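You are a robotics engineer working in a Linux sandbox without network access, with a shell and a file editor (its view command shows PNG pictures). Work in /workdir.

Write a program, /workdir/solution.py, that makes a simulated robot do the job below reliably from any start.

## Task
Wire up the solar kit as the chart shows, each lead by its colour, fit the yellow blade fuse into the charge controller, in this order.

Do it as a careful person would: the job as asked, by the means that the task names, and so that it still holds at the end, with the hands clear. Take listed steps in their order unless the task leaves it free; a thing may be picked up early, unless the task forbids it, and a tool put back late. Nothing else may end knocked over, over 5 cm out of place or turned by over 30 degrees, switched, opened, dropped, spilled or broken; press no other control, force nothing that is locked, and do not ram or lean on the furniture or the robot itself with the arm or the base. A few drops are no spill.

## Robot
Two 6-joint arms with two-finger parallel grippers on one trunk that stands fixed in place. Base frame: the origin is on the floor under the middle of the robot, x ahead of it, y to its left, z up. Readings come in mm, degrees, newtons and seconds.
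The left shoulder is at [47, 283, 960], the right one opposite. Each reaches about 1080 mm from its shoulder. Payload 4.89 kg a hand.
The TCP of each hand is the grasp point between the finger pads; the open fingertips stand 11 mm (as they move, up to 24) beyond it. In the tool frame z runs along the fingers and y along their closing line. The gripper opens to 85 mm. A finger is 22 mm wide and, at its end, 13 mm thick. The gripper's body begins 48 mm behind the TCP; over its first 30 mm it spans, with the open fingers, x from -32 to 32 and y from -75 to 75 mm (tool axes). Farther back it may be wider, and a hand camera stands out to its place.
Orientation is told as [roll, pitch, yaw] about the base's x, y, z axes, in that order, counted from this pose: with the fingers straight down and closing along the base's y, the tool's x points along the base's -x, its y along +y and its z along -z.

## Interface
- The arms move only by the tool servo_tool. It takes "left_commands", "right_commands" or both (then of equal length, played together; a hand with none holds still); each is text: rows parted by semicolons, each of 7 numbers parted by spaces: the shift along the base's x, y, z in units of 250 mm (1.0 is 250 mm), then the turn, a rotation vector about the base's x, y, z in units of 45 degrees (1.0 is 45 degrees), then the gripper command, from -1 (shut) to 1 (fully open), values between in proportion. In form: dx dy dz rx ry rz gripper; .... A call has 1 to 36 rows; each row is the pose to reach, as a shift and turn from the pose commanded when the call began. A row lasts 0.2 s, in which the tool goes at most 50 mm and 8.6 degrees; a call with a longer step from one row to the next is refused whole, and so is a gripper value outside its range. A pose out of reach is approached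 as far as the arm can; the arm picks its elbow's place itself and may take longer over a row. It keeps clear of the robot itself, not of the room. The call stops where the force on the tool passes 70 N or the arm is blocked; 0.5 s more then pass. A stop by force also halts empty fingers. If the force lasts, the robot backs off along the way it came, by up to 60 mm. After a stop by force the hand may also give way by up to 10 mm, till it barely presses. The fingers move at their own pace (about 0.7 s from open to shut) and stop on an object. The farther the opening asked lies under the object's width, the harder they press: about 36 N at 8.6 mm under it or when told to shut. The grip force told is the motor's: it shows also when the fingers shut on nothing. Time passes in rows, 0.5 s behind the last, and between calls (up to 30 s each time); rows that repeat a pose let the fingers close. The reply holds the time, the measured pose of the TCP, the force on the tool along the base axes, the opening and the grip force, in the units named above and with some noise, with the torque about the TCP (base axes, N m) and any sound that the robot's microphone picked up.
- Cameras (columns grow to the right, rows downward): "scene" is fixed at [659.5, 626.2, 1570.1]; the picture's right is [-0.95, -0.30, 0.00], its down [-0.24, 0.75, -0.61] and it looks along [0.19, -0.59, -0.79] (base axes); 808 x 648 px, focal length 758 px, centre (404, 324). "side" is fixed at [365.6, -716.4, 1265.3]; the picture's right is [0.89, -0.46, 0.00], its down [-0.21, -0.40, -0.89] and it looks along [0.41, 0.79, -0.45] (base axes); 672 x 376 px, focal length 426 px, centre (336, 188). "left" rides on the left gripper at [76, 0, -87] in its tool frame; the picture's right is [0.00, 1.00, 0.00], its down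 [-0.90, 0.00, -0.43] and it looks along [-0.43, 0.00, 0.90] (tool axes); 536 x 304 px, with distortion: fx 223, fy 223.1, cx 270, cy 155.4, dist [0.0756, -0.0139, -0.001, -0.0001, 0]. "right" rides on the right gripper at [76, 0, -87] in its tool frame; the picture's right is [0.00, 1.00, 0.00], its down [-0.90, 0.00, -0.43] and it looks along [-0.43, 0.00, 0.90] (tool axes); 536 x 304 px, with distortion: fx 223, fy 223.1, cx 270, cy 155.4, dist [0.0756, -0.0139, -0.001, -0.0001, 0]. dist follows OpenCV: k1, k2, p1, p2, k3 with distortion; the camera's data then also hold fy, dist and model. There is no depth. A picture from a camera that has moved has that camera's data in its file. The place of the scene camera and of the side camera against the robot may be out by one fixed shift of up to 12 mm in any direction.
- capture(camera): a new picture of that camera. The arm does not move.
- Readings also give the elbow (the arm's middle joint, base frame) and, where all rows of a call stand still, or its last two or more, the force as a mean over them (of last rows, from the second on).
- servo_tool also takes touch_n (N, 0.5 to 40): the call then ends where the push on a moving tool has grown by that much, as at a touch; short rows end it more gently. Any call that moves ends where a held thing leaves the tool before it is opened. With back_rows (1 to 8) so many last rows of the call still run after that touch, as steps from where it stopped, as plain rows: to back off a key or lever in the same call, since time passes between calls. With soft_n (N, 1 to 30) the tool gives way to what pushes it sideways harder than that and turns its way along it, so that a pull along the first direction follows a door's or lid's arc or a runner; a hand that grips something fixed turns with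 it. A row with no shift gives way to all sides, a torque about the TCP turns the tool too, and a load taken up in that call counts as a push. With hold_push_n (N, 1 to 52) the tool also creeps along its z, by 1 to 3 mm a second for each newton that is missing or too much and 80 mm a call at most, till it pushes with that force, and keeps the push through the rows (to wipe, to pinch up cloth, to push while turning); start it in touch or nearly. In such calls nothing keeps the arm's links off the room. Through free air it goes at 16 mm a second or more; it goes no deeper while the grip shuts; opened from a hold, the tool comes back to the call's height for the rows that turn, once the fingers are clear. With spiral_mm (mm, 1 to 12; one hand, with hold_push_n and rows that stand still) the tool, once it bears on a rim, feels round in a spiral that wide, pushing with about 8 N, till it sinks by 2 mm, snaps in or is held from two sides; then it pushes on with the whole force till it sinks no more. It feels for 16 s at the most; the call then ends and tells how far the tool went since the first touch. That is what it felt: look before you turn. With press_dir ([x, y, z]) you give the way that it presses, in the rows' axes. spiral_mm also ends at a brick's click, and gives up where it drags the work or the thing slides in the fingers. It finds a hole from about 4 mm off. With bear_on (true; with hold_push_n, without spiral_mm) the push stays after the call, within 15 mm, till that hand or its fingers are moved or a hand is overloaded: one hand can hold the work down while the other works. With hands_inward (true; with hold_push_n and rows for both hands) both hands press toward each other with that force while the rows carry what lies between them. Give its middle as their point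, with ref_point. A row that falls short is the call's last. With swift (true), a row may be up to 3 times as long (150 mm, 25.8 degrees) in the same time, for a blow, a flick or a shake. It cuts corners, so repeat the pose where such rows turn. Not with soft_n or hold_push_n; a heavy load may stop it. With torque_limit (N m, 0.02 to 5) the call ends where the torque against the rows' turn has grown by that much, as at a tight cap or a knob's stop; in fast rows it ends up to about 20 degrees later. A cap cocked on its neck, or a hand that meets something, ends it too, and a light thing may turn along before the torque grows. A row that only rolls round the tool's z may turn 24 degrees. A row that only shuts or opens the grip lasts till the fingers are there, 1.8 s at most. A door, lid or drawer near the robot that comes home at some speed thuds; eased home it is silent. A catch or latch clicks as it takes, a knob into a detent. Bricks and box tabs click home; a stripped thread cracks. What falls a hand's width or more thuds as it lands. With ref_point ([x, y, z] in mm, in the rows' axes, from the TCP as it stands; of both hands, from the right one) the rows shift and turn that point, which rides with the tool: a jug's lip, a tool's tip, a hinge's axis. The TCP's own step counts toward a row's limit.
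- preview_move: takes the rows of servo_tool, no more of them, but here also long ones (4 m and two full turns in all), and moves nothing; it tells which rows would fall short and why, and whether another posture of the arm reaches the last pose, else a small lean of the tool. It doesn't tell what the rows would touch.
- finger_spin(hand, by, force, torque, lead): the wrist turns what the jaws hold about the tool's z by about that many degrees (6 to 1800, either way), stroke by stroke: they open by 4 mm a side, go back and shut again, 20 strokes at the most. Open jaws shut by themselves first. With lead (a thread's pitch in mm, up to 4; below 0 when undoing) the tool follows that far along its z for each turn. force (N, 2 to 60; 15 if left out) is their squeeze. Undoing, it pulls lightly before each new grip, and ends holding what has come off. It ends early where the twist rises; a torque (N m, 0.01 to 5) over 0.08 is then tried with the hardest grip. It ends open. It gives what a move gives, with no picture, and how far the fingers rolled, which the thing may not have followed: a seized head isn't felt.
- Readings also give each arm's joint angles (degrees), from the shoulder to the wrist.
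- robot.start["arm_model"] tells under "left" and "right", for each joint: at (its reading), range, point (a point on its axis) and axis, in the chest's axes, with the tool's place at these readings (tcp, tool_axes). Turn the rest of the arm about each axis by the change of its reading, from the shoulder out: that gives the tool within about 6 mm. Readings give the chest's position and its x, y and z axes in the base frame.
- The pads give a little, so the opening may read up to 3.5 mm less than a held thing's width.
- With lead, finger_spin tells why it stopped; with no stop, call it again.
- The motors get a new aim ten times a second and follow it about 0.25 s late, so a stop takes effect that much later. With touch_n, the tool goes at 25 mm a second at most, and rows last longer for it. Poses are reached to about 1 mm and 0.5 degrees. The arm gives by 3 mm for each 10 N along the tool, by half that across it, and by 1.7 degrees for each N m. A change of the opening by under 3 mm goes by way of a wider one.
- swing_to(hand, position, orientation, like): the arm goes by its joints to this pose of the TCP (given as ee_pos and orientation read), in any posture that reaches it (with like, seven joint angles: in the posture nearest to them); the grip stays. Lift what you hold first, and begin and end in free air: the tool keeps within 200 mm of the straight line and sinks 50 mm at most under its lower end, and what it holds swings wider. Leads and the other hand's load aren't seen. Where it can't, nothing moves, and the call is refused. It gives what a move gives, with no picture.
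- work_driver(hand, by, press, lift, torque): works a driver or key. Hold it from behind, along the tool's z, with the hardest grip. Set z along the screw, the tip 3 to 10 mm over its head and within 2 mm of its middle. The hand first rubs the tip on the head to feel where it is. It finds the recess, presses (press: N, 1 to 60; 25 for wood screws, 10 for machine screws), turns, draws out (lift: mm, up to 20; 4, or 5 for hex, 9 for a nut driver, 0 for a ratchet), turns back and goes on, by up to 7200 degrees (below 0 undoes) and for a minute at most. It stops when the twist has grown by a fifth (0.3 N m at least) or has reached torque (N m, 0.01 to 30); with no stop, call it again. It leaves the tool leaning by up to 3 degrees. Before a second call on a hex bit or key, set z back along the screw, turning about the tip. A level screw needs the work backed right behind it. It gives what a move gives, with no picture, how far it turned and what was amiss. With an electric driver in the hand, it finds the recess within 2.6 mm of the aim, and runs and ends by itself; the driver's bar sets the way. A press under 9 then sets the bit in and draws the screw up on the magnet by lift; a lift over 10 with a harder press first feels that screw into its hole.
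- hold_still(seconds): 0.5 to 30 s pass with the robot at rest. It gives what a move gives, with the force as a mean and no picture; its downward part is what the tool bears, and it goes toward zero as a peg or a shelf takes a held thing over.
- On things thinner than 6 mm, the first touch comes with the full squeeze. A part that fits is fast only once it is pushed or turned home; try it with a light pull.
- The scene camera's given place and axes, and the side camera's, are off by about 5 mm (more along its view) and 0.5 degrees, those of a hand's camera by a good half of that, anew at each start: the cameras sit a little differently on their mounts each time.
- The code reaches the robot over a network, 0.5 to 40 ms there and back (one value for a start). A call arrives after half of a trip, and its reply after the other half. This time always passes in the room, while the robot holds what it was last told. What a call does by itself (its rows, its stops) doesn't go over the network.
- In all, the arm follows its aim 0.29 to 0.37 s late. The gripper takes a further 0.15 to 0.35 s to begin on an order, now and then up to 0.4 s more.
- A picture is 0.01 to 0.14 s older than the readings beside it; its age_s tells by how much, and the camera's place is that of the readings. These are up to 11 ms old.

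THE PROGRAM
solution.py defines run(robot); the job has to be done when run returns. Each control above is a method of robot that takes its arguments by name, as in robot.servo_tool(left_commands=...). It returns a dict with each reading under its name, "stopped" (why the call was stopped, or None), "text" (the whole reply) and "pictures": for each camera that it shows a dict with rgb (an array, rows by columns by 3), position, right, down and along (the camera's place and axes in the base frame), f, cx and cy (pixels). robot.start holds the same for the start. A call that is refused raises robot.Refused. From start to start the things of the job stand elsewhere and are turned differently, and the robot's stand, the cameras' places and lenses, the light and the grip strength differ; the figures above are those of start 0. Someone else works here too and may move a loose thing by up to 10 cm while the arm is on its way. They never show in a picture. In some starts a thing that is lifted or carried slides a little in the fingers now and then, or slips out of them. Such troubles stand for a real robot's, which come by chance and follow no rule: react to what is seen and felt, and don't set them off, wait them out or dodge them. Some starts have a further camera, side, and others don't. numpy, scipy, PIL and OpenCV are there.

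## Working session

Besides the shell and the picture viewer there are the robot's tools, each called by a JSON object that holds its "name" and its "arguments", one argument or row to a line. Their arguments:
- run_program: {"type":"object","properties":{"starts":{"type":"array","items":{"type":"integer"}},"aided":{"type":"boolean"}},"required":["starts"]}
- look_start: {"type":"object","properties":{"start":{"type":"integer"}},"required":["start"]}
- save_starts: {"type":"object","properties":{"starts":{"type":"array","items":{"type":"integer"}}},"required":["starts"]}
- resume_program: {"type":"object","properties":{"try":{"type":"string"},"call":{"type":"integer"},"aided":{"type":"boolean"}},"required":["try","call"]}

Start 0 reads:
clock: 0.0
left_ee_pos: [574.8, 237.8, 1076.0]
left_orientation: [0.0, 0.0, 0.0]
left_ft_force: [-0.4, 0.3, -0.8]
left_moment: [-0.01, 0.03, 0.02]
left_opening: 85.1
left_grasp_force: 0.1
left_joint angles: [5.2, 5.7, 0.0, 93.8, 99.5, 90.0, 5.2]
left_elbow: [103.0, 411.3, 1384.7]
right_ee_pos: [536.1, -162.7, 1105.8]
right_orientation: [0.1, 0.0, -0.1]
right_ft_force: [0.1, 0.3, 0.6]
right_moment: [0.0, 0.04, 0.04]
right_opening: 85.2
right_grasp_force: 0.0
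right_joint angles: [14.0, 4.6, 0.0, 90.7, 95.3, 89.9, 14.1]
right_elbow: [90.9, -404.6, 1384.7]
chest position: [0.1, -0.1, 960.0]
chest axes: [[1.0, -0.0004, 0.0], [0.0004, 1.0, 0.0], [0.0, 0.0, 1.0]]
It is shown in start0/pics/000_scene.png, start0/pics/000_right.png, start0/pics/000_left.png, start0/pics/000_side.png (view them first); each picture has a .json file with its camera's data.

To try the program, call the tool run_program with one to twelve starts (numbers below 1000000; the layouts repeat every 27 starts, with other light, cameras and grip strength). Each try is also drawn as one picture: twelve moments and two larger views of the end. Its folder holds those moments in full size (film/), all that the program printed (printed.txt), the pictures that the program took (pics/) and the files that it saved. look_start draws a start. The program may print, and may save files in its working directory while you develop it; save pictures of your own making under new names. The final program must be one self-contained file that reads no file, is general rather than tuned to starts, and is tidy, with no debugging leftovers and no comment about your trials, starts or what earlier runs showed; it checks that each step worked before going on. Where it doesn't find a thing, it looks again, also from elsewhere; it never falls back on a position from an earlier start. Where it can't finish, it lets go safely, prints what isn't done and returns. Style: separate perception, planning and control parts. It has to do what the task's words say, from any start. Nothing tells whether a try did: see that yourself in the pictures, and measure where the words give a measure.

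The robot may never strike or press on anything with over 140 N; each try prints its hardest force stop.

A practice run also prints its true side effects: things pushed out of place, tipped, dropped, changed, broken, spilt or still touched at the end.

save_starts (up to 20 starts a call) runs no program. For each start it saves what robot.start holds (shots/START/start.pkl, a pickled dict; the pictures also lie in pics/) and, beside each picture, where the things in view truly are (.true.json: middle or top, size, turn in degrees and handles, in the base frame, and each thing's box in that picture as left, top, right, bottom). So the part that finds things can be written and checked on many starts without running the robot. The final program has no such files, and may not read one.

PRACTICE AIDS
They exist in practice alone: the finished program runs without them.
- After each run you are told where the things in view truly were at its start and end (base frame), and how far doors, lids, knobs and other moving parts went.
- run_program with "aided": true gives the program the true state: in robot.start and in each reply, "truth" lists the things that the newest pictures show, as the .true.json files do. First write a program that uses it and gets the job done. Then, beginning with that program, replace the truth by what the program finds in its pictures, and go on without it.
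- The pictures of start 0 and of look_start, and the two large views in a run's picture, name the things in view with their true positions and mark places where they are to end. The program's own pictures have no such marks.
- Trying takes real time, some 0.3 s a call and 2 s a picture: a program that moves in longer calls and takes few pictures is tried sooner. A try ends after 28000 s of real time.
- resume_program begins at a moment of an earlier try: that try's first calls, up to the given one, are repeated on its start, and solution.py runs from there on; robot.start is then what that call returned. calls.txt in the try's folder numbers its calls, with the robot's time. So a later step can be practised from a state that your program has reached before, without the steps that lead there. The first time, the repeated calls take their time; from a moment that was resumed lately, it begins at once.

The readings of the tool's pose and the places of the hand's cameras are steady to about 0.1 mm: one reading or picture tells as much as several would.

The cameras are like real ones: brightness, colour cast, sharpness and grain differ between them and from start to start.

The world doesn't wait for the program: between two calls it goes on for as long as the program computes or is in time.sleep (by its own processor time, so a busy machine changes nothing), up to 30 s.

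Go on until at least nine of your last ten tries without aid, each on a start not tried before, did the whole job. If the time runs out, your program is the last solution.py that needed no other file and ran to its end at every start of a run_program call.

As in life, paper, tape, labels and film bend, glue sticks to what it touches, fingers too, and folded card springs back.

```bash
cd /workdir; ls -la; find . -type f | head -100; nproc; free -g; python3 -V; pip list 2>/dev/null | head -100
```

```text
total 16
drwxr-xr-x  4 agent agent 4096 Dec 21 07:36 .
drwxr-xr-x 22 root  root  4096 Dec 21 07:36 ..
drwxr-xr-x  2 agent agent 4096 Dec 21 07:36 pics
drwxr-xr-x  3 agent agent 4096 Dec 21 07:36 start0
./start0/pics/000_scene.png
./start0/pics/000_left.json
./start0/pics/000_left.png
./start0/pics/000_scene.json
./start0/pics/000_right.png
./start0/pics/000_side.json
./start0/pics/000_right.json
./start0/pics/000_side.png
2
               total        used        free      shared  buff/cache   available
Mem:               3           0           3           0           0           3
Swap:              0           0           0
Python 3.13.15
```

View /workdir/start0/pics/000_scene.png

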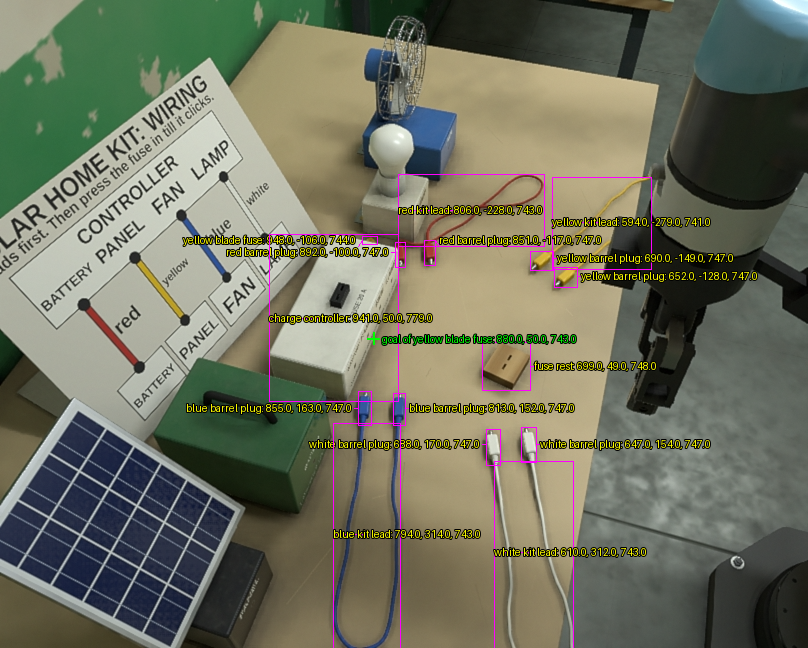

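View /workdir/start0/pics/000_right.png

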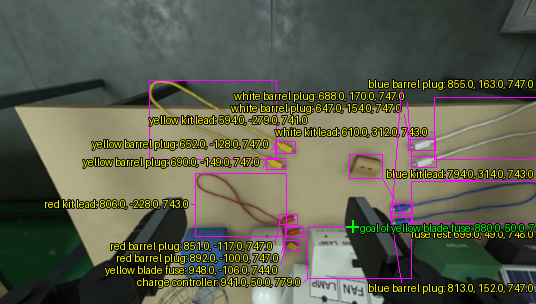

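View /workdir/start0/pics/000_left.png

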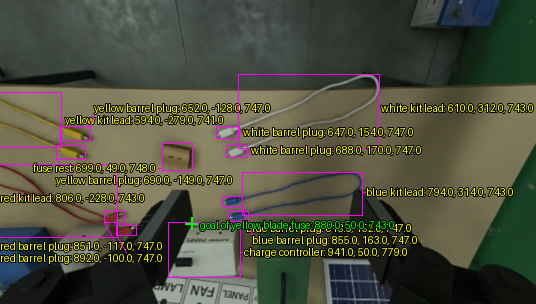

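View /workdir/start0/pics/000_side.png

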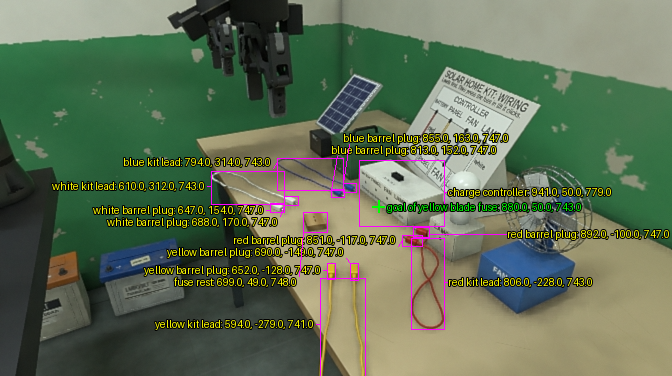

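{"name": "save_starts", "arguments": {
  "starts": [0,1,2,3,4,5,6,7,8,9,10,11,12,13,14,15,16,17,18,19]
}}

```text
shots/0: start.pkl, pics/000_scene.true.json, pics/000_right.true.json, pics/000_left.true.json, pics/000_side.true.json
shots/1: start.pkl, pics/000_scene.true.json, pics/000_right.true.json, pics/000_left.true.json, pics/000_side.true.json
shots/2: start.pkl, pics/000_scene.true.json, pics/000_right.true.json, pics/000_left.true.json, pics/000_side.true.json
shots/3: start.pkl, pics/000_scene.true.json, pics/000_right.true.json, pics/000_left.true.json, pics/000_side.true.json
shots/4: start.pkl, pics/000_scene.true.json, pics/000_right.true.json, pics/000_left.true.json, pics/000_side.true.json
shots/5: start.pkl, pics/000_scene.true.json, pics/000_right.true.json, pics/000_left.true.json, pics/000_side.true.json
shots/6: start.pkl, pics/000_scene.true.json, pics/000_right.true.json, pics/000_left.true.json, pics/000_side.true.json
shots/7: start.pkl, pics/000_scene.true.json, pics/000_right.true.json, pics/000_left.true.json, pics/000_side.true.json
shots/8: start.pkl, pics/000_scene.true.json, pics/000_right.true.json, pics/000_left.true.json, pics/000_side.true.json
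shots/9: start.pkl, pics/000_scene.true.json, pics/000_right.true.json, pics/000_left.true.json, pics/000_side.true.json
shots/10: start.pkl, pics/000_scene.true.json, pics/000_right.true.json, pics/000_left.true.json, pics/000_side.true.json
shots/11: start.pkl, pics/000_scene.true.json, pics/000_right.true.json, pics/000_left.true.json, pics/000_side.true.json
shots/12: start.pkl, pics/000_scene.true.json, pics/000_right.true.json, pics/000_left.true.json, pics/000_side.true.json
shots/13: start.pkl, pics/000_scene.true.json, pics/000_right.true.json, pics/000_left.true.json, pics/000_side.true.json
shots/14: start.pkl, pics/000_scene.true.json, pics/000_right.true.json, pics/000_left.true.json, pics/000_side.true.json
shots/15: start.pkl, pics/000_scene.true.json, pics/000_right.true.json, pics/000_left.true.json, pics/000_side.true.json
shots/16: start.pkl, pics/000_scene.true.json, pics/000_right.true.json, pics/000_left.true.json, pics/000_side.true.json
shots/17: start.pkl, pics/000_scene.true.json, pics/000_right.true.json, pics/000_left.true.json, pics/000_side.true.json
shots/18: start.pkl, pics/000_scene.true.json, pics/000_right.true.json, pics/000_left.true.json, pics/000_side.true.json
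shots/19: start.pkl, pics/000_scene.true.json, pics/000_right.true.json, pics/000_left.true.json, pics/000_side.true.json
```

```bash
cd /workdir; cat start0/pics/*.json; python3 -c "
import numpy, scipy, cv2, PIL; print(numpy.__version__, scipy.__version__, cv2.__version__, PIL.__version__)"; python3 -c "import matplotlib; print(matplotlib.__version__)"; ls /usr/share/fonts -R | head -30
```

```text
{"position": [498.4, 237.3, 1163.4], "right": [0.0016, 1.0, -0.003], "down": [0.9023, -0.0002, 0.4312], "along": [0.4312, -0.0035, -0.9023], "f": 223.0, "cx": 270.0, "cy": 155.4, "fy": 223.1, "dist": [0.0756, -0.0139, -0.001, -0.0001, 0], "model": "radial", "age_s": 0.052}{"position": [459.5, -163.0, 1192.3], "right": [0.0022, 1.0, -0.0015], "down": [0.9019, -0.0013, 0.4318], "along": [0.4318, -0.0023, -0.9019], "f": 223.0, "cx": 270.0, "cy": 155.4, "fy": 223.1, "dist": [0.0756, -0.0139, -0.001, -0.0001, 0], "model": "radial", "age_s": 0.039}{"position": [659.5, 626.2, 1570.1], "right": [-0.9531, -0.3027, 0.0], "down": [-0.2387, 0.7517, -0.6148], "along": [0.1861, -0.586, -0.7887], "f": 757.5, "cx": 404.0, "cy": 324.0, "age_s": 0.049}{"position": [365.6, -716.4, 1265.3], "right": [0.8862, -0.4634, 0.0], "down": [-0.2106, -0.4029, -0.8907], "along": [0.4127, 0.7893, -0.4546], "f": 426.3, "cx": 336.0, "cy": 188.0, "age_s": 0.025}2.3.5 1.16.1 4.12.0 12.3.0Traceback (most recent call last):
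  File "<string>", line 1, in <module>
    import matplotlib; print(matplotlib.__version__)
    ^^^^^^^^^^^^^^^^^
ModuleNotFoundError: No module named 'matplotlib'
ls: cannot access '/usr/share/fonts': No such file or directory
```

{"name": "save_starts", "arguments": {
  "starts": [20,21,22,23,24,25,26,27,28,29,30,31,32,33,34,35,36,37,38,39]
}}

```text
shots/20: start.pkl, pics/000_scene.true.json, pics/000_right.true.json, pics/000_left.true.json, pics/000_side.true.json
shots/21: start.pkl, pics/000_scene.true.json, pics/000_right.true.json, pics/000_left.true.json, pics/000_side.true.json
shots/22: start.pkl, pics/000_scene.true.json, pics/000_right.true.json, pics/000_left.true.json, pics/000_side.true.json
shots/23: start.pkl, pics/000_scene.true.json, pics/000_right.true.json, pics/000_left.true.json, pics/000_side.true.json
shots/24: start.pkl, pics/000_scene.true.json, pics/000_right.true.json, pics/000_left.true.json, pics/000_side.true.json
shots/25: start.pkl, pics/000_scene.true.json, pics/000_right.true.json, pics/000_left.true.json, pics/000_side.true.json
shots/26: start.pkl, pics/000_scene.true.json, pics/000_right.true.json, pics/000_left.true.json, pics/000_side.true.json
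shots/27: start.pkl, pics/000_scene.true.json, pics/000_right.true.json, pics/000_left.true.json, pics/000_side.true.json
shots/28: start.pkl, pics/000_scene.true.json, pics/000_right.true.json, pics/000_left.true.json, pics/000_side.true.json
shots/29: start.pkl, pics/000_scene.true.json, pics/000_right.true.json, pics/000_left.true.json, pics/000_side.true.json
shots/30: start.pkl, pics/000_scene.true.json, pics/000_right.true.json, pics/000_left.true.json, pics/000_side.true.json
shots/31: start.pkl, pics/000_scene.true.json, pics/000_right.true.json, pics/000_left.true.json, pics/000_side.true.json
shots/32: start.pkl, pics/000_scene.true.json, pics/000_right.true.json, pics/000_left.true.json, pics/000_side.true.json
shots/33: start.pkl, pics/000_scene.true.json, pics/000_right.true.json, pics/000_left.true.json, pics/000_side.true.json
shots/34: start.pkl, pics/000_scene.true.json, pics/000_right.true.json, pics/000_left.true.json, pics/000_side.true.json
shots/35: start.pkl, pics/000_scene.true.json, pics/000_right.true.json, pics/000_left.true.json, pics/000_side.true.json
shots/36: start.pkl, pics/000_scene.true.json, pics/000_right.true.json, pics/000_left.true.json, pics/000_side.true.json
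shots/37: start.pkl, pics/000_scene.true.json, pics/000_right.true.json, pics/000_left.true.json, pics/000_side.true.json
shots/38: start.pkl, pics/000_scene.true.json, pics/000_right.true.json, pics/000_left.true.json, pics/000_side.true.json
shots/39: start.pkl, pics/000_scene.true.json, pics/000_right.true.json, pics/000_left.true.json, pics/000_side.true.json
```

```bash
cd /workdir; ls shots/0 shots/0/pics; cat shots/0/pics/000_scene.true.json; python3 -c "
import pickle
d=pickle.load(open('shots/0/start.pkl','rb'))
for k,v in d.items():
    if k=='pictures':
        for c,p in v.items(): print(c,{a:(b if a!='rgb' else b.shape) for a,b in p.items()})
    else: print(k,repr(v))
"
```

```text
shots/0:
pics
start.pkl

shots/0/pics:
000_left.json
000_left.png
000_left.true.json
000_right.json
000_right.png
000_right.true.json
000_scene.json
000_scene.png
000_scene.true.json
000_side.json
000_side.png
000_side.true.json
{"time_s": 0.0, "things": [{"name": "yellow kit lead", "centre": [594.0, -279.0, 741.0], "corners": [[549.0, -393.0, 739.0], [680.0, -168.0, 747.0], [641.0, -147.0, 747.0], [521.0, -379.0, 734.0]], "top_z": 747.0, "box": [552, 177, 651, 269]}, {"name": "yellow barrel plug", "centre": [652.0, -128.0, 747.0], "size": [14.0, 14.0, 48.0], "yaw": -18.0, "tilt": 90, "foot_top_z": [740.0, 754.0], "box": [554, 267, 577, 287]}, {"name": "yellow barrel plug", "centre": [690.0, -149.0, 747.0], "size": [14.0, 14.0, 48.0], "yaw": -15.0, "tilt": 90, "foot_top_z": [740.0, 754.0], "box": [530, 251, 553, 270]}, {"name": "red kit lead", "centre": [806.0, -228.0, 743.0], "corners": [[746.0, -333.0, 742.0], [901.0, -125.0, 747.0], [900.0, -120.0, 747.0], [721.0, -317.0, 742.0]], "top_z": 747.0, "box": [398, 174, 544, 246]}, {"name": "red barrel plug", "centre": [851.0, -117.0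, 747.0], "size": [14.0, 14.0, 48.0], "yaw": 110.0, "tilt": 90, "foot_top_z": [740.0, 754.0], "box": [424, 240, 435, 265]}, {"name": "red barrel plug", "centre": [892.0, -100.0, 747.0], "size": [14.0, 14.0, 48.0], "yaw": -145.0, "tilt": 90, "foot_top_z": [740.0, 754.0], "box": [395, 242, 405, 267]}, {"name": "white kit lead", "centre": [610.0, 312.0, 743.0], "corners": [[640.0, 174.0, 747.0], [681.0, 190.0, 747.0], [585.0, 429.0, 742.0], [548.0, 417.0, 741.0]], "top_z": 747.0, "box": [494, 461, 573, 648]}, {"name": "white barrel plug", "centre": [647.0, 154.0, 747.0], "size": [14.0, 14.0, 48.0], "yaw": 137.0, "tilt": 90, "foot_top_z": [740.0, 754.0], "box": [521, 427, 536, 462]}, {"name": "white barrel plug", "centre": [688.0, 170.0, 747.0], "size": [14.0, 14.0, 48.0], "yaw": 136.0, "tilt": 90, "foot_top_z": [740.0, 754.0], "box": [486, 429, 500, 465]}, {"name": "blue kit lead", "centre": [794.0, 314.0, 743.0], "corners": [[807.0, 173.0, 747.0], [850.0, 184.0, 747.0], [783.0, 434.0, 742.0], [747.0, 423.0, 742.0]], "top_z": 747.0, "box": [333, 423, 400, 648]}, {"name": "blue barrel plug", "centre": [813.0, 152.0, 747.0], "size": [14.0, 14.0, 48.0], "yaw": 121.0, "tilt": 90, "foot_top_z": [740.0, 754.0], "box": [393, 393, 405, 425]}, {"name": "blue barrel plug", "centre": [855.0, 163.0, 747.0], "size": [14.0, 14.0, 48.0], "yaw": 101.0, "tilt": 90, "foot_top_z": [740.0, 754.0], "box": [358, 391, 371, 425]}, {"name": "yellow blade fuse", "centre": [948.0, -106.0, 744.0], "size": [29.0, 9.0, 30.0], "yaw": -126.0, "tilt": 90, "foot_top_z": [740.0, 749.0], "box": [362, 236, 377, 244]}, {"name": "charge controller", "centre": [941.0, 50.0, 779.0], "size": [220.0, 122.0, 78.0], "yaw": -90.0, "tilt": 0, "foot_top_z": [740.0, 818.0], "box": [269, 234, 398, 401]}, {"name": "fuse rest",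 "centre": [699.0, 49.0, 748.0], "size": [52.0, 44.0, 16.0], "yaw": -103.0, "tilt": 0, "foot_top_z": [740.0, 756.0], "box": [482, 342, 530, 390]}]}stopped None
text 'clock: 0.0\nleft_ee_pos: [574.8, 237.8, 1076.0]\nleft_orientation: [0.0, 0.0, 0.0]\nleft_ft_force: [-0.4, 0.3, -0.8]\nleft_moment: [-0.01, 0.03, 0.02]\nleft_opening: 85.1\nleft_grasp_force: 0.1\nleft_joint angles: [5.2, 5.7, 0.0, 93.8, 99.5, 90.0, 5.2]\nleft_elbow: [103.0, 411.3, 1384.7]\nright_ee_pos: [536.1, -162.7, 1105.8]\nright_orientation: [0.1, 0.0, -0.1]\nright_ft_force: [0.1, 0.3, 0.6]\nright_moment: [0.0, 0.04, 0.04]\nright_opening: 85.2\nright_grasp_force: 0.0\nright_joint angles: [14.0, 4.6, 0.0, 90.7, 95.3, 89.9, 14.1]\nright_elbow: [90.9, -404.6, 1384.7]\nchest position: [0.1, -0.1, 960.0]\nchest axes: [[1.0, -0.0004, 0.0], [0.0004, 1.0, 0.0], [0.0, 0.0, 1.0]]'
clock 0.0
left_ee_pos [574.8, 237.8, 1076.0]
left_orientation [0.0, 0.0, 0.0]
left_ft_force [-0.4, 0.3, -0.8]
left_moment [-0.01, 0.03, 0.02]
left_opening 85.1
left_grasp_force 0.1
left_joint angles [5.2, 5.7, 0.0, 93.8, 99.5, 90.0, 5.2]
left_elbow [103.0, 411.3, 1384.7]
right_ee_pos [536.1, -162.7, 1105.8]
right_orientation [0.1, 0.0, -0.1]
right_ft_force [0.1, 0.3, 0.6]
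right_moment [0.0, 0.04, 0.04]
right_opening 85.2
right_grasp_force 0.0
right_joint angles [14.0, 4.6, 0.0, 90.7, 95.3, 89.9, 14.1]
right_elbow [90.9, -404.6, 1384.7]
chest position [0.1, -0.1, 960.0]
chest axes [[1.0, -0.0004, 0.0], [0.0004, 1.0, 0.0], [0.0, 0.0, 1.0]]
scene {'position': array([ 659.5,  626.2, 1570.1]), 'right': array([-0.9531, -0.3027,  0.    ]), 'down': array([-0.2387,  0.7517, -0.6148]), 'along': array([ 0.1861, -0.586 , -0.7887]), 'f': 757.5, 'cx': 404.0, 'cy': 324.0, 'age_s': 0.049, 'rgb': (648, 808, 3)}
right {'position': array([ 459.5, -163. , 1192.3]), 'right': array([ 0.0022,  1.    , -0.0015]), 'down': array([ 0.9019, -0.0013,  0.4318]), 'along': array([ 0.4318, -0.0023, -0.9019]), 'f': 223.0, 'cx': 270.0, 'cy': 155.4, 'fy': 223.1, 'dist': array([ 0.0756, -0.0139, -0.001 , -0.0001,  0.    ]), 'model': 'radial', 'age_s': 0.039, 'rgb': (304, 536, 3)}
left {'position': array([ 498.4,  237.3, 1163.4]), 'right': array([ 0.0016,  1.    , -0.003 ]), 'down': array([ 9.023e-01, -2.000e-04,  4.312e-01]), 'along': array([ 0.4312, -0.0035, -0.9023]), 'f': 223.0, 'cx': 270.0, 'cy': 155.4, 'fy': 223.1, 'dist': array([ 0.0756, -0.0139, -0.001 , -0.0001,  0.    ]), 'model': 'radial', 'age_s': 0.052, 'rgb': (304, 536, 3)}
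side {'position': array([ 365.6, -716.4, 1265.3]), 'right': array([ 0.8862, -0.4634,  0.    ]), 'down': array([-0.2106, -0.4029, -0.8907]), 'along': array([ 0.4127,  0.7893, -0.4546]), 'f': 426.3, 'cx': 336.0, 'cy': 188.0, 'age_s': 0.025, 'rgb': (376, 672, 3)}
arm_model {'left': {'at': [5.23, 5.74, 0.0, 93.79, 99.55, 89.98, 5.22], 'range': [[-170.0, 170.0], [-95.0, 112.0], [0.0, 0.0], [2.0, 164.0], [-66.0, 273.0], [-170.0, 170.0], [-175.0, 175.0]], 'point': [[60.0, 420.0, 0.0], [47.4, 282.6, 0.0], [47.4, 282.6, 0.0], [101.7, 409.2, 422.9], [486.7, 373.9, 358.0], [475.1, 247.5, 358.0], [574.7, 238.3, 258.0]], 'axis': [[0.0, 0.0, -1.0], [0.0911, 0.9958, 0.0], [0.0, 0.0, 0.0], [0.0911, 0.9958, 0.0], [-0.0911, -0.9958, 0.0], [0.9958, -0.0911, 0.0003], [-0.0003, 0.0003, 1.0]], 'slides': [False, False, False, False, False, False, False], 'tcp': [574.7, 238.3, 115.9], 'tool_axes': [[-1.0, 0.0002, -0.0003], [0.0002, 1.0, -0.0003], [0.0003, -0.0003, -1.0]]}, 'right': {'at': [14.05, 4.58, 0.0, 90.68, 95.32, 89.95, 14.09], 'range': [[-170.0, 170.0], [-95.0, 112.0], [0.0, 0.0], [2.0, 164.0], [-66.0, 273.0], [-170.0, 170.0], [-175.0, 175.0]], 'point': [[60.0, -420.0, 0.0], [26.5, -286.1, 0.0], [26.5, -286.1, 0.0], [91.3, -405.0, 423.6], [469.9, -310.2, 387.7], [439.1, -187.0, 387.7], [536.2, -162.6, 287.8]], 'axis': [[0.0, 0.0, 1.0], [-0.2427, 0.9701, 0.0], [0.0, 0.0, 0.0], [-0.2427, 0.9701, 0.0], [0.2427, -0.9701, 0.0], [-0.9701, -0.2427, -0.0011], [0.0008, 0.0012, -1.0]], 'slides': [False, False, False, False, False, False, False], 'tcp': [536.3, -162.5, 145.8], 'tool_axes': [[-1.0, 0.0008, -0.0008], [0.0008, 1.0, 0.0012], [0.0008, 0.0012, -1.0]]}}
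```

```bash
cd /workdir; mkdir -p tmp tools; cat > tools/mont.py <<'EOF'
import sys, cv2, numpy as np
def montage(ims, cols, path, labels=None):
    h=max(i.shape[0] for i in ims); w=max(i.shape[1] for i in ims)
    rows=(len(ims)+cols-1)//cols
    out=np.zeros((rows*h,cols*w,3),np.uint8)
    for k,i in enumerate(ims):
        i=np.ascontiguousarray(i).copy()
        if i.ndim==2: i=np.dstack([i]*3)
        if labels: cv2.putText(i,str(labels[k]),(4,16),cv2.FONT_HERSHEY_SIMPLEX,0.55,(255,0,255),2)
        out[(k//cols)*h:(k//cols)*h+i.shape[0],(k%cols)*w:(k%cols)*w+i.shape[1]]=i
    cv2.imwrite(path,out[:,:,::-1])
EOF
python3 - <<'EOF'
import pickle,sys,cv2
sys.path.insert(0,'tools')
from mont import montage
S=[pickle.load(open(f'shots/{i}/start.pkl','rb')) for i in range(40)]
for i,s in enumerate(S):
    print(i,{c:(p['rgb'].shape[:2],round(p['f']), p['position'].round().tolist() if c in('scene','side') else '') for c,p in s['pictures'].items()}, s['left_ee_pos'], s['chest position'])
for g in range(5):
    montage([S[i]['pictures']['scene']['rgb'] for i in range(g*6,g*6+6)],3,f'tmp/sc{g}.png',list(range(g*6,g*6+6)))
EOF
```

```text
0 {'scene': ((648, 808), 758, [660.0, 626.0, 1570.0]), 'right': ((304, 536), 223, ''), 'left': ((304, 536), 223, ''), 'side': ((376, 672), 426, [366.0, -716.0, 1265.0])} [574.8, 237.8, 1076.0] [0.1, -0.1, 960.0]
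1 {'scene': ((648, 808), 890, [35.0, -1144.0, 1811.0]), 'right': ((304, 536), 223, ''), 'left': ((304, 536), 223, ''), 'side': ((376, 672), 512, [210.0, -597.0, 1233.0])} [533.5, 294.4, 1121.7] [0.0, 0.0, 960.1]
2 {'scene': ((648, 808), 784, [614.0, 528.0, 1539.0]), 'right': ((304, 536), 223, ''), 'left': ((304, 536), 223, ''), 'side': ((376, 672), 504, [200.0, 557.0, 1109.0])} [520.0, 209.3, 1124.7] [-0.1, 0.1, 959.9]
3 {'scene': ((648, 808), 835, [660.0, 551.0, 1516.0]), 'right': ((304, 536), 223, ''), 'left': ((304, 536), 223, ''), 'side': ((376, 672), 436, [397.0, -835.0, 1228.0])} [550.3, 244.1, 1134.6] [-0.2, 0.0, 960.0]
4 {'scene': ((648, 808), 686, [395.0, 620.0, 1360.0]), 'right': ((304, 536), 223, ''), 'left': ((304, 536), 223, ''), 'side': ((376, 672), 516, [-146.0, -1380.0, 1358.0])} [621.4, 197.9, 1071.4] [-0.1, 0.0, 959.9]
5 {'scene': ((648, 808), 704, [518.0, 699.0, 1380.0]), 'right': ((304, 536), 223, ''), 'left': ((304, 536), 223, ''), 'side': ((376, 672), 516, [112.0, -561.0, 1110.0])} [597.4, 272.3, 1095.8] [-0.0, -0.0, 959.9]
6 {'scene': ((648, 808), 700, [644.0, -672.0, 1509.0]), 'right': ((304, 536), 223, ''), 'left': ((304, 536), 223, ''), 'side': ((376, 672), 516, [128.0, -1059.0, 1145.0])} [662.3, 256.0, 1040.0] [0.1, 0.2, 959.8]
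7 {'scene': ((648, 808), 890, [88.0, 720.0, 1516.0]), 'right': ((304, 536), 223, ''), 'left': ((304, 536), 223, ''), 'side': ((376, 672), 498, [349.0, -875.0, 1084.0])} [544.2, 134.5, 1106.1] [-0.1, 0.0, 960.1]
8 {'scene': ((648, 808), 699, [631.0, 555.0, 1565.0]), 'right': ((304, 536), 223, ''), 'left': ((304, 536), 223, ''), 'side': ((376, 672), 501, [199.0, -653.0, 1143.0])} [605.6, 333.2, 1032.3] [-0.2, -0.1, 960.1]
9 {'scene': ((648, 808), 876, [543.0, -403.0, 1637.0]), 'right': ((304, 536), 223, ''), 'left': ((304, 536), 223, ''), 'side': ((376, 672), 516, [140.0, 673.0, 1078.0])} [624.0, 317.8, 1040.0] [-0.0, -0.1, 960.0]
10 {'scene': ((648, 808), 699, [517.0, -748.0, 1355.0]), 'right': ((304, 536), 223, ''), 'left': ((304, 536), 223, ''), 'side': ((376, 672), 442, [493.0, 773.0, 1073.0])} [613.3, 313.5, 1030.5] [0.0, 0.0, 960.2]
11 {'scene': ((648, 808), 699, [512.0, 688.0, 1366.0]), 'right': ((304, 536), 223, ''), 'left': ((304, 536), 223, ''), 'side': ((376, 672), 516, [18.0, -862.0, 1346.0])} [510.7, 231.2, 1083.6] [0.0, 0.1, 959.9]
12 {'scene': ((648, 808), 698, [330.0, -599.0, 1402.0]), 'right': ((304, 536), 223, ''), 'left': ((304, 536), 223, ''), 'side': ((376, 672), 516, [-322.0, -1074.0, 1489.0])} [528.5, 186.8, 1083.3] [0.0, 0.0, 960.2]
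13 {'scene': ((648, 808), 721, [557.0, -468.0, 1580.0]), 'right': ((304, 536), 223, ''), 'left': ((304, 536), 223, ''), 'side': ((376, 672), 446, [434.0, 815.0, 1180.0])} [493.1, 266.5, 1079.8] [-0.0, 0.1, 960.0]
14 {'scene': ((648, 808), 724, [530.0, 15.0, 1785.0]), 'right': ((304, 536), 223, ''), 'left': ((304, 536), 223, ''), 'side': ((376, 672), 516, [114.0, -564.0, 1167.0])} [625.3, 353.6, 1062.8] [0.1, -0.1, 960.1]
15 {'scene': ((648, 808), 704, [578.0, 657.0, 1355.0]), 'right': ((304, 536), 223, ''), 'left': ((304, 536), 223, ''), 'side': ((376, 672), 516, [490.0, -866.0, 1085.0])} [532.1, 175.9, 1121.5] [-0.2, -0.0, 960.0]
16 {'scene': ((648, 808), 810, [601.0, 570.0, 1498.0]), 'right': ((304, 536), 223, ''), 'left': ((304, 536), 223, ''), 'side': ((376, 672), 516, [27.0, -969.0, 1204.0])} [527.8, 188.6, 1132.8] [0.0, 0.1, 960.1]
17 {'scene': ((648, 808), 688, [658.0, -646.0, 1538.0]), 'right': ((304, 536), 223, ''), 'left': ((304, 536), 223, ''), 'side': ((376, 672), 433, [325.0, 663.0, 1242.0])} [587.4, 211.7, 1122.3] [0.2, -0.1, 959.9]
18 {'scene': ((648, 808), 688, [348.0, 324.0, 1626.0]), 'right': ((304, 536), 223, ''), 'left': ((304, 536), 223, ''), 'side': ((376, 672), 502, [135.0, -726.0, 1090.0])} [631.8, 246.7, 1038.3] [0.0, 0.1, 959.7]
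19 {'scene': ((648, 808), 761, [581.0, -326.0, 1641.0]), 'right': ((304, 536), 223, ''), 'left': ((304, 536), 223, ''), 'side': ((376, 672), 516, [208.0, -496.0, 1072.0])} [580.2, 436.3, 1052.0] [-0.1, 0.1, 960.1]
20 {'scene': ((648, 808), 708, [584.0, 572.0, 1489.0]), 'right': ((304, 536), 223, ''), 'left': ((304, 536), 223, ''), 'side': ((376, 672), 505, [99.0, -570.0, 1113.0])} [515.7, 219.5, 1080.5] [0.1, 0.1, 959.9]
21 {'scene': ((648, 808), 890, [229.0, -964.0, 1624.0]), 'right': ((304, 536), 223, ''), 'left': ((304, 536), 223, ''), 'side': ((376, 672), 507, [61.0, -527.0, 1236.0])} [660.7, 245.8, 1071.1] [0.2, -0.0, 959.9]
22 {'scene': ((648, 808), 766, [442.0, 702.0, 1377.0]), 'right': ((304, 536), 223, ''), 'left': ((304, 536), 223, ''), 'side': ((376, 672), 509, [226.0, -683.0, 1101.0])} [530.4, 341.6, 1131.9] [-0.0, 0.0, 959.8]
23 {'scene': ((648, 808), 699, [618.0, 762.0, 1393.0]), 'right': ((304, 536), 223, ''), 'left': ((304, 536), 223, ''), 'side': ((376, 672), 462, [249.0, -633.0, 1146.0])} [555.3, 223.0, 1055.9] [-0.1, 0.3, 960.0]
24 {'scene': ((648, 808), 890, [274.0, 1002.0, 1527.0]), 'right': ((304, 536), 223, ''), 'left': ((304, 536), 223, ''), 'side': ((376, 672), 516, [456.0, -769.0, 1080.0])} [642.1, 305.1, 1108.2] [-0.0, -0.1, 960.1]
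25 {'scene': ((648, 808), 890, [371.0, -987.0, 1633.0]), 'right': ((304, 536), 223, ''), 'left': ((304, 536), 223, ''), 'side': ((376, 672), 516, [167.0, 517.0, 1194.0])} [621.0, 251.0, 1066.0] [0.0, 0.0, 960.2]
26 {'scene': ((648, 808), 676, [611.0, -759.0, 1430.0]), 'right': ((304, 536), 223, ''), 'left': ((304, 536), 223, ''), 'side': ((376, 672), 443, [478.0, 685.0, 1252.0])} [525.7, 194.3, 1132.1] [0.0, 0.1, 960.0]
27 {'scene': ((648, 808), 709, [596.0, 699.0, 1475.0]), 'right': ((304, 536), 223, ''), 'left': ((304, 536), 223, ''), 'side': ((376, 672), 430, [239.0, -643.0, 1248.0])} [525.7, 194.3, 1130.7] [-0.0, -0.0, 960.0]
28 {'scene': ((648, 808), 784, [485.0, -606.0, 1482.0]), 'right': ((304, 536), 223, ''), 'left': ((304, 536), 223, ''), 'side': ((376, 672), 516, [108.0, -990.0, 1163.0])} [684.8, 343.7, 1066.0] [-0.1, 0.1, 960.0]
29 {'scene': ((648, 808), 890, [388.0, 687.0, 1812.0]), 'right': ((304, 536), 223, ''), 'left': ((304, 536), 223, ''), 'side': ((376, 672), 489, [253.0, -784.0, 1200.0])} [559.3, 219.0, 1121.2] [-0.0, -0.0, 960.0]
30 {'scene': ((648, 808), 811, [651.0, 609.0, 1416.0]), 'right': ((304, 536), 223, ''), 'left': ((304, 536), 223, ''), 'side': ((376, 672), 516, [-70.0, -909.0, 1289.0])} [541.2, 145.8, 1036.6] [-0.0, 0.2, 959.9]
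31 {'scene': ((648, 808), 686, [365.0, 582.0, 1393.0]), 'right': ((304, 536), 223, ''), 'left': ((304, 536), 223, ''), 'side': ((376, 672), 428, [274.0, -734.0, 1297.0])} [544.6, 133.0, 1051.1] [0.1, -0.0, 960.2]
32 {'scene': ((648, 808), 765, [522.0, -475.0, 1632.0]), 'right': ((304, 536), 223, ''), 'left': ((304, 536), 223, ''), 'side': ((376, 672), 428, [424.0, 743.0, 1213.0])} [655.6, 255.3, 1039.3] [0.1, -0.0, 960.0]
33 {'scene': ((648, 808), 699, [597.0, 525.0, 1555.0]), 'right': ((304, 536), 223, ''), 'left': ((304, 536), 223, ''), 'side': ((376, 672), 516, [403.0, -814.0, 1085.0])} [513.8, 223.5, 1125.7] [0.0, 0.0, 959.8]
34 {'scene': ((648, 808), 705, [517.0, 537.0, 1452.0]), 'right': ((304, 536), 223, ''), 'left': ((304, 536), 223, ''), 'side': ((376, 672), 516, [318.0, -1158.0, 1404.0])} [534.7, 168.9, 1087.0] [0.0, 0.0, 960.0]
35 {'scene': ((648, 808), 808, [295.0, -629.0, 1392.0]), 'right': ((304, 536), 223, ''), 'left': ((304, 536), 223, ''), 'side': ((376, 672), 516, [-109.0, -1310.0, 1463.0])} [533.1, 173.0, 1109.3] [-0.2, 0.0, 960.1]
36 {'scene': ((648, 808), 617, [608.0, -251.0, 1733.0]), 'right': ((304, 536), 223, ''), 'left': ((304, 536), 223, ''), 'side': ((376, 672), 440, [190.0, 691.0, 1177.0])} [572.5, 373.9, 1123.0] [0.0, -0.2, 960.0]
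37 {'scene': ((648, 808), 707, [635.0, 668.0, 1413.0]), 'right': ((304, 536), 223, ''), 'left': ((304, 536), 223, ''), 'side': ((376, 672), 516, [349.0, -776.0, 1102.0])} [603.3, 254.4, 1121.4] [0.0, -0.0, 959.9]
38 {'scene': ((648, 808), 711, [435.0, -658.0, 1369.0]), 'right': ((304, 536), 223, ''), 'left': ((304, 536), 223, ''), 'side': ((376, 672), 423, [384.0, 741.0, 1120.0])} [617.2, 239.4, 1032.1] [-0.2, -0.1, 960.0]
39 {'scene': ((648, 808), 890, [120.0, -814.0, 1587.0]), 'right': ((304, 536), 223, ''), 'left': ((304, 536), 223, ''), 'side': ((376, 672), 460, [433.0, -796.0, 1075.0])} [648.2, 311.7, 1038.5] [0.2, -0.1, 960.1]
```

View /workdir/tmp/sc0.png

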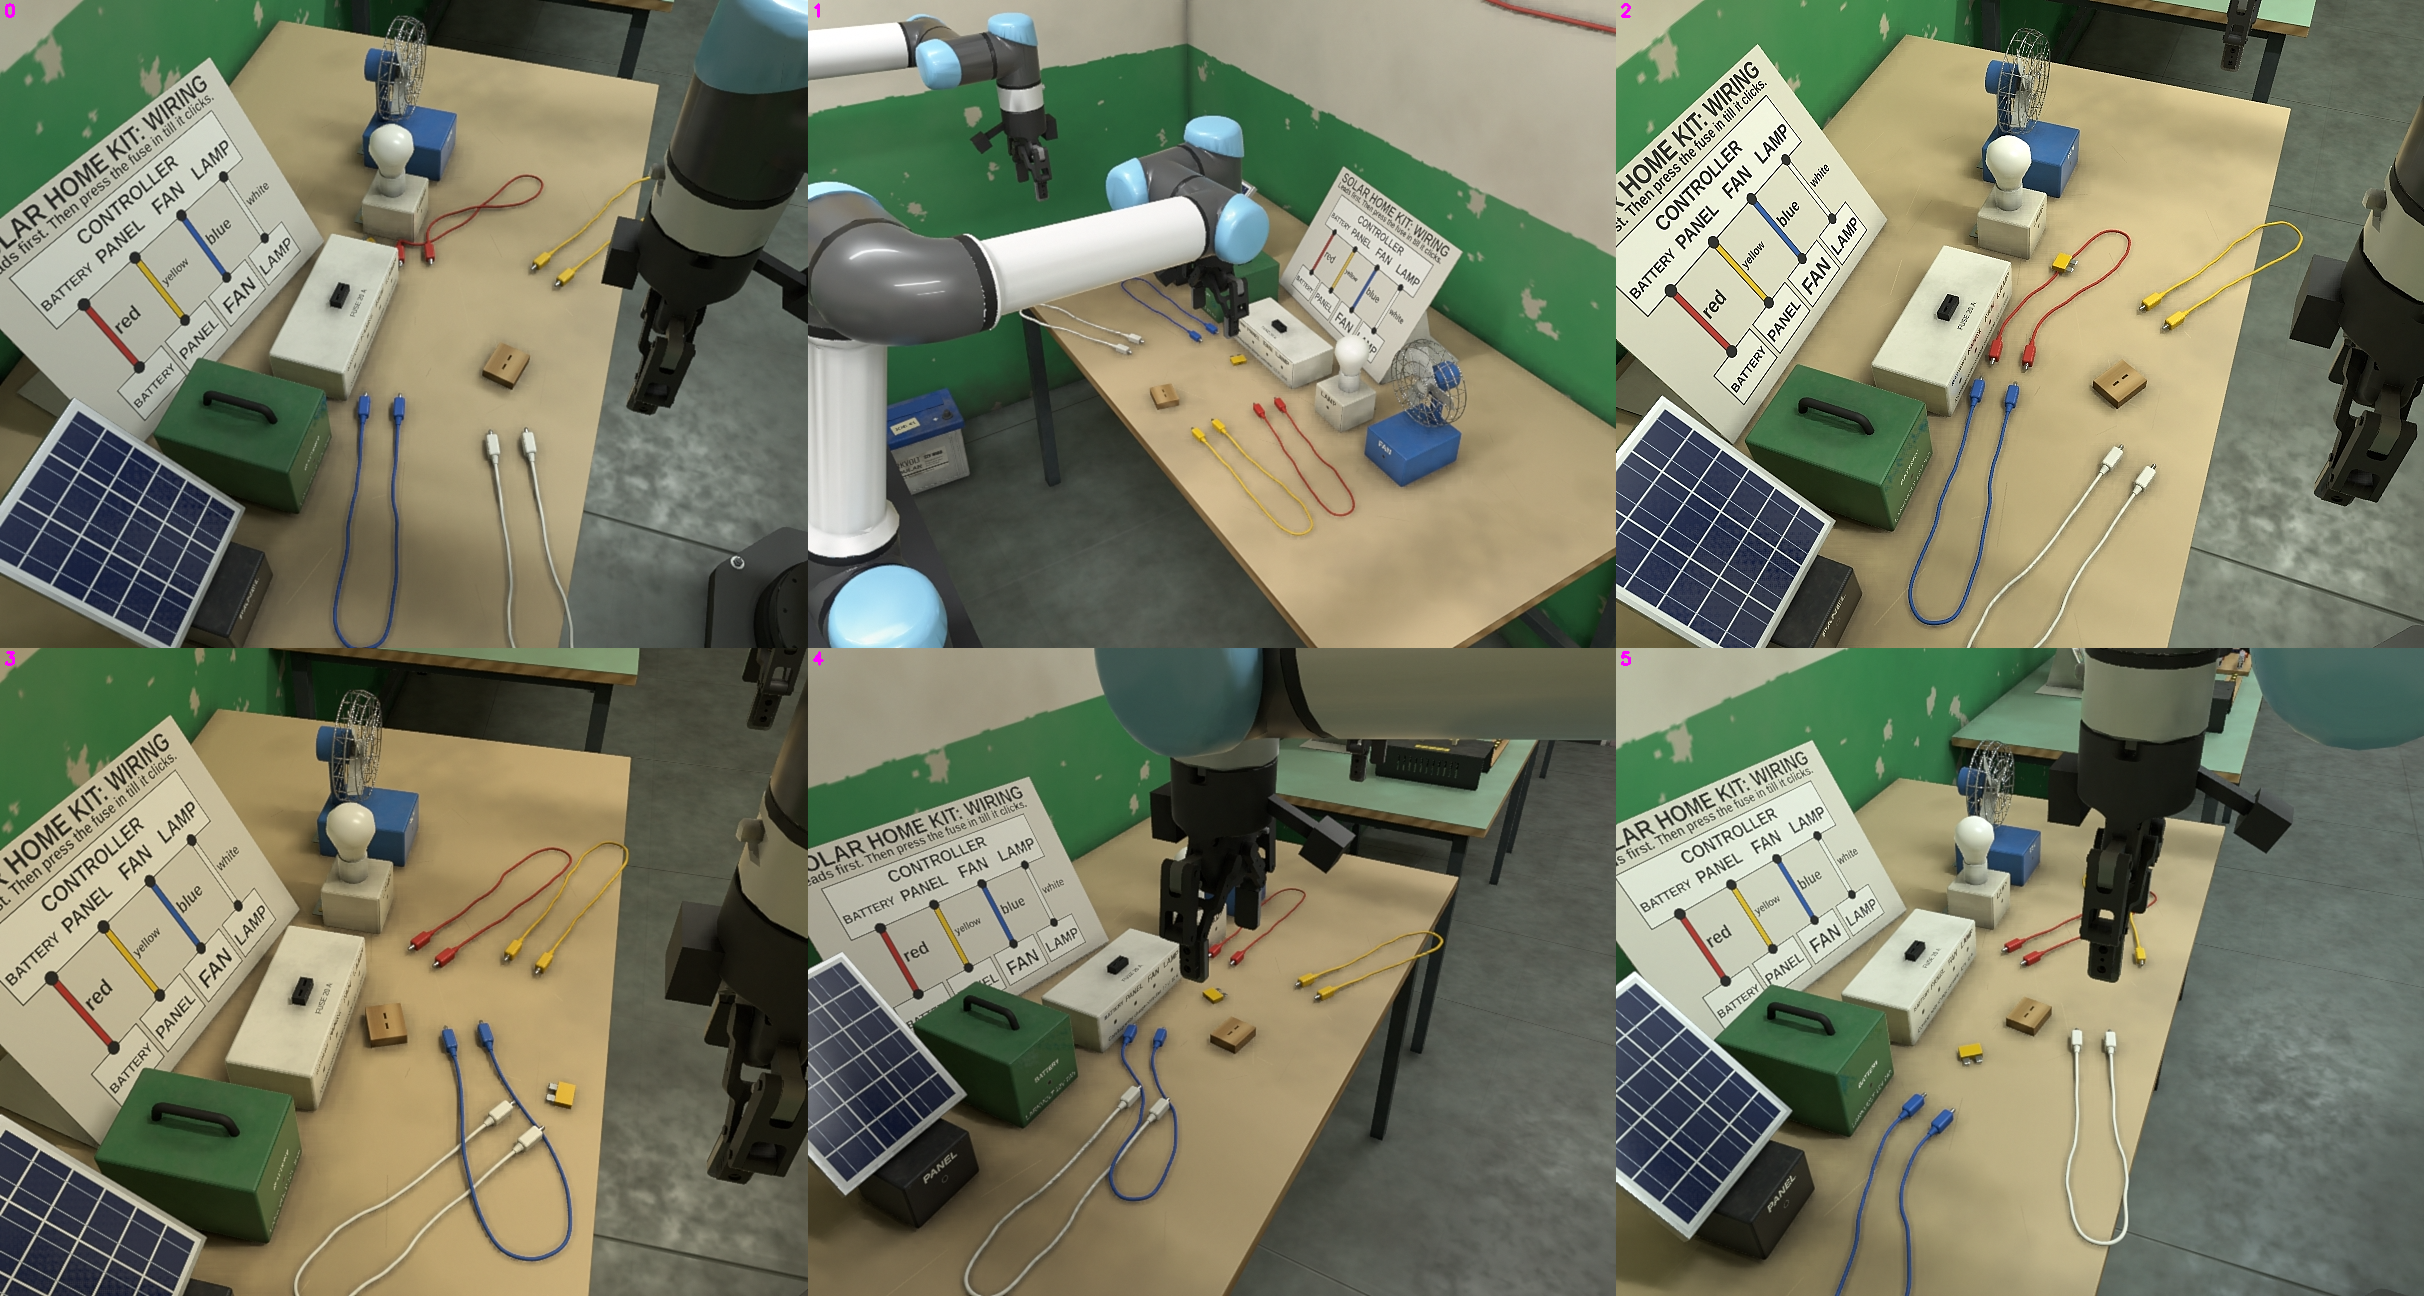

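```bash
cd /workdir; python3 - <<'EOF'
import pickle,sys,cv2,json
import numpy as np
sys.path.insert(0,'tools')
from mont import montage
S=[pickle.load(open(f'shots/{i}/start.pkl','rb')) for i in range(40)]
def T(i):
    out={}
    for c in ['scene','left','right','side']:
        for t in json.load(open(f'shots/{i}/pics/000_{c}.true.json'))['things']:
            out[(t['name'],tuple(t['centre']))]=t
    return list(out.values())
names=set()
for i in range(30):
    t=T(i)
    names|={x['name'] for x in t}
    f=lambda n:[(x['centre'],x.get('yaw'),x.get('tilt')) for x in t if x['name']==n]
    print(i,'ctl',f('charge controller'),'fuse',f('yellow blade fuse'),'rest',f('fuse rest'))
print(names)
# top-down orthophotos
def ortho(p,z,x0=450,x1=1250,y0=-600,y1=600,s=0.5):
    xs=np.arange(x1,x0,-1/s); ys=np.arange(y1,y0,-1/s)
    X,Y=np.meshgrid(xs,ys,indexing='ij')
    P=np.stack([X,Y,np.full_like(X,z)],-1)-p['position']
    u=p['cx']+p['f']*(P@p['right'])/(P@p['along']); v=p['cy']+p['f']*(P@p['down'])/(P@p['along'])
    return cv2.remap(p['rgb'],u.astype('f4'),v.astype('f4'),cv2.INTER_LINEAR)
ims=[]
for i in range(27):
    t=T(i); z=[x for x in t if x['name']=='charge controller'][0]['foot_top_z'][0]
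    ims.append(ortho(S[i]['pictures']['scene'],z+4))
montage(ims[6:18],4,'tmp/o1.png',list(range(6,18)))
montage(ims[18:],3,'tmp/o2.png',list(range(18,27)))
EOF
```

```text
0 ctl [([941.0, 50.0, 779.0], -90.0, 0)] fuse [([948.0, -106.0, 744.0], -126.0, 90)] rest [([699.0, 49.0, 748.0], -103.0, 0)]
1 ctl [([941.0, 50.0, 779.0], -90.0, 0)] fuse [([844.0, 78.0, 744.0], -12.0, 90)] rest [([657.0, 46.0, 748.0], -103.0, 0)]
2 ctl [([941.0, -50.0, 779.0], -90.0, 0)] fuse [([827.0, -235.0, 748.0], 85.0, 90)] rest [([699.0, -56.0, 748.0], -119.0, 0)]
3 ctl [([941.0, -50.0, 779.0], -90.0, 0)] fuse [([619.0, -22.0, 744.0], -94.0, 90)] rest []
4 ctl [([941.0, -50.0, 779.0], -90.0, 0)] fuse [([809.0, -137.0, 744.0], 155.0, 90)] rest [([738.0, -58.0, 748.0], -98.0, 0)]
5 ctl [([941.0, 0.0, 779.0], -90.0, 0)] fuse [([802.0, 100.0, 744.0], 35.0, 90)] rest []
6 ctl [([941.0, 0.0, 779.0], -90.0, 0)] fuse [([815.0, 149.0, 746.0], -139.0, 85)] rest [([681.0, 8.0, 748.0], -107.0, 0)]
7 ctl [([941.0, -100.0, 779.0], -90.0, 0)] fuse [([713.0, -68.0, 744.0], 85.0, 90)] rest []
8 ctl [([941.0, 0.0, 779.0], -90.0, 0)] fuse [([625.0, 25.0, 744.0], 70.0, 90)] rest [([720.0, 6.0, 748.0], -109.0, 0)]
9 ctl [([941.0, 100.0, 779.0], -90.0, 0)] fuse [([859.0, 230.0, 744.0], -40.0, 90)] rest [([736.0, 104.0, 748.0], -58.0, 0)]
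10 ctl [([941.0, 0.0, 779.0], -90.0, 0)] fuse [([808.0, 167.0, 748.0], -174.0, 92)] rest [([677.0, 3.0, 748.0], -98.0, 0)]
11 ctl [([941.0, 50.0, 779.0], -90.0, 0)] fuse [([732.0, 33.0, 744.0], -68.0, 90)] rest [([661.0, 41.0, 748.0], -95.0, 0)]
12 ctl [([941.0, 0.0, 779.0], -90.0, 0)] fuse [([794.0, -83.0, 744.0], -12.0, 90)] rest []
13 ctl [([941.0, 100.0, 779.0], -90.0, 0)] fuse [([846.0, 108.0, 744.0], 42.0, 90)] rest [([742.0, 97.0, 748.0], -109.0, 0)]
14 ctl [([941.0, 0.0, 779.0], -90.0, 0)] fuse [([812.0, 145.0, 747.0], -24.0, 87)] rest []
15 ctl [([941.0, 0.0, 779.0], -90.0, 0)] fuse [([844.0, -44.0, 744.0], -176.0, 90)] rest [([683.0, 0.0, 748.0], -112.0, 0)]
16 ctl [([941.0, 0.0, 779.0], -90.0, 0)] fuse [([899.0, -149.0, 744.0], -74.0, 90)] rest []
17 ctl [([941.0, 0.0, 779.0], -90.0, 0)] fuse [([831.0, -35.0, 744.0], 125.0, 90)] rest []
18 ctl [([941.0, -50.0, 779.0], -90.0, 0)] fuse [([625.0, -40.0, 744.0], 88.0, 90)] rest [([672.0, -51.0, 748.0], -74.0, 0)]
19 ctl [([941.0, 200.0, 779.0], -90.0, 0)] fuse [([864.0, 315.0, 744.0], -175.0, 90)] rest [([706.0, 186.0, 748.0], -95.0, 0)]
20 ctl [([941.0, 0.0, 779.0], -90.0, 0)] fuse [([843.0, 55.0, 744.0], -100.0, 90)] rest [([707.0, -19.0, 748.0], -89.0, 0)]
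21 ctl [([941.0, -100.0, 779.0], -90.0, 0)] fuse [([806.0, -50.0, 744.0], 134.0, 90)] rest [([700.0, -98.0, 748.0], -80.0, 0)]
22 ctl [([941.0, 50.0, 779.0], -90.0, 0)] fuse [([822.0, 106.0, 744.0], 6.0, 90)] rest [([700.0, 36.0, 748.0], -94.0, 0)]
23 ctl [([941.0, 50.0, 779.0], -90.0, 0)] fuse [([806.0, 125.0, 744.0], 61.0, 90)] rest [([677.0, 47.0, 748.0], -96.0, 0)]
24 ctl [([941.0, 100.0, 779.0], -90.0, 0)] fuse [([732.0, 119.0, 744.0], 40.0, 90)] rest [([841.0, 159.0, 748.0], -130.0, 0)]
25 ctl [([941.0, 0.0, 779.0], -90.0, 0)] fuse [([719.0, 89.0, 747.0], -5.0, 90)] rest [([766.0, 10.0, 748.0], -75.0, 0)]
26 ctl [([941.0, 0.0, 779.0], -90.0, 0)] fuse [([626.0, -2.0, 744.0], -123.0, 90)] rest []
27 ctl [([941.0, 50.0, 779.0], -90.0, 0)] fuse [([948.0, -106.0, 744.0], -126.0, 90)] rest [([699.0, 49.0, 748.0], -103.0, 0)]
28 ctl [([941.0, 50.0, 779.0], -90.0, 0)] fuse [([844.0, 78.0, 744.0], -11.0, 90)] rest [([657.0, 46.0, 748.0], -103.0, 0)]
29 ctl [([941.0, -50.0, 779.0], -90.0, 0)] fuse [([827.0, -235.0, 748.0], 85.0, 90)] rest [([699.0, -56.0, 748.0], -119.0, 0)]
{'red barrel plug', 'blue barrel plug', 'yellow blade fuse', 'yellow kit lead', 'fuse rest', 'blue kit lead', 'white barrel plug', 'white kit lead', 'yellow barrel plug', 'red kit lead', 'charge controller'}
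```

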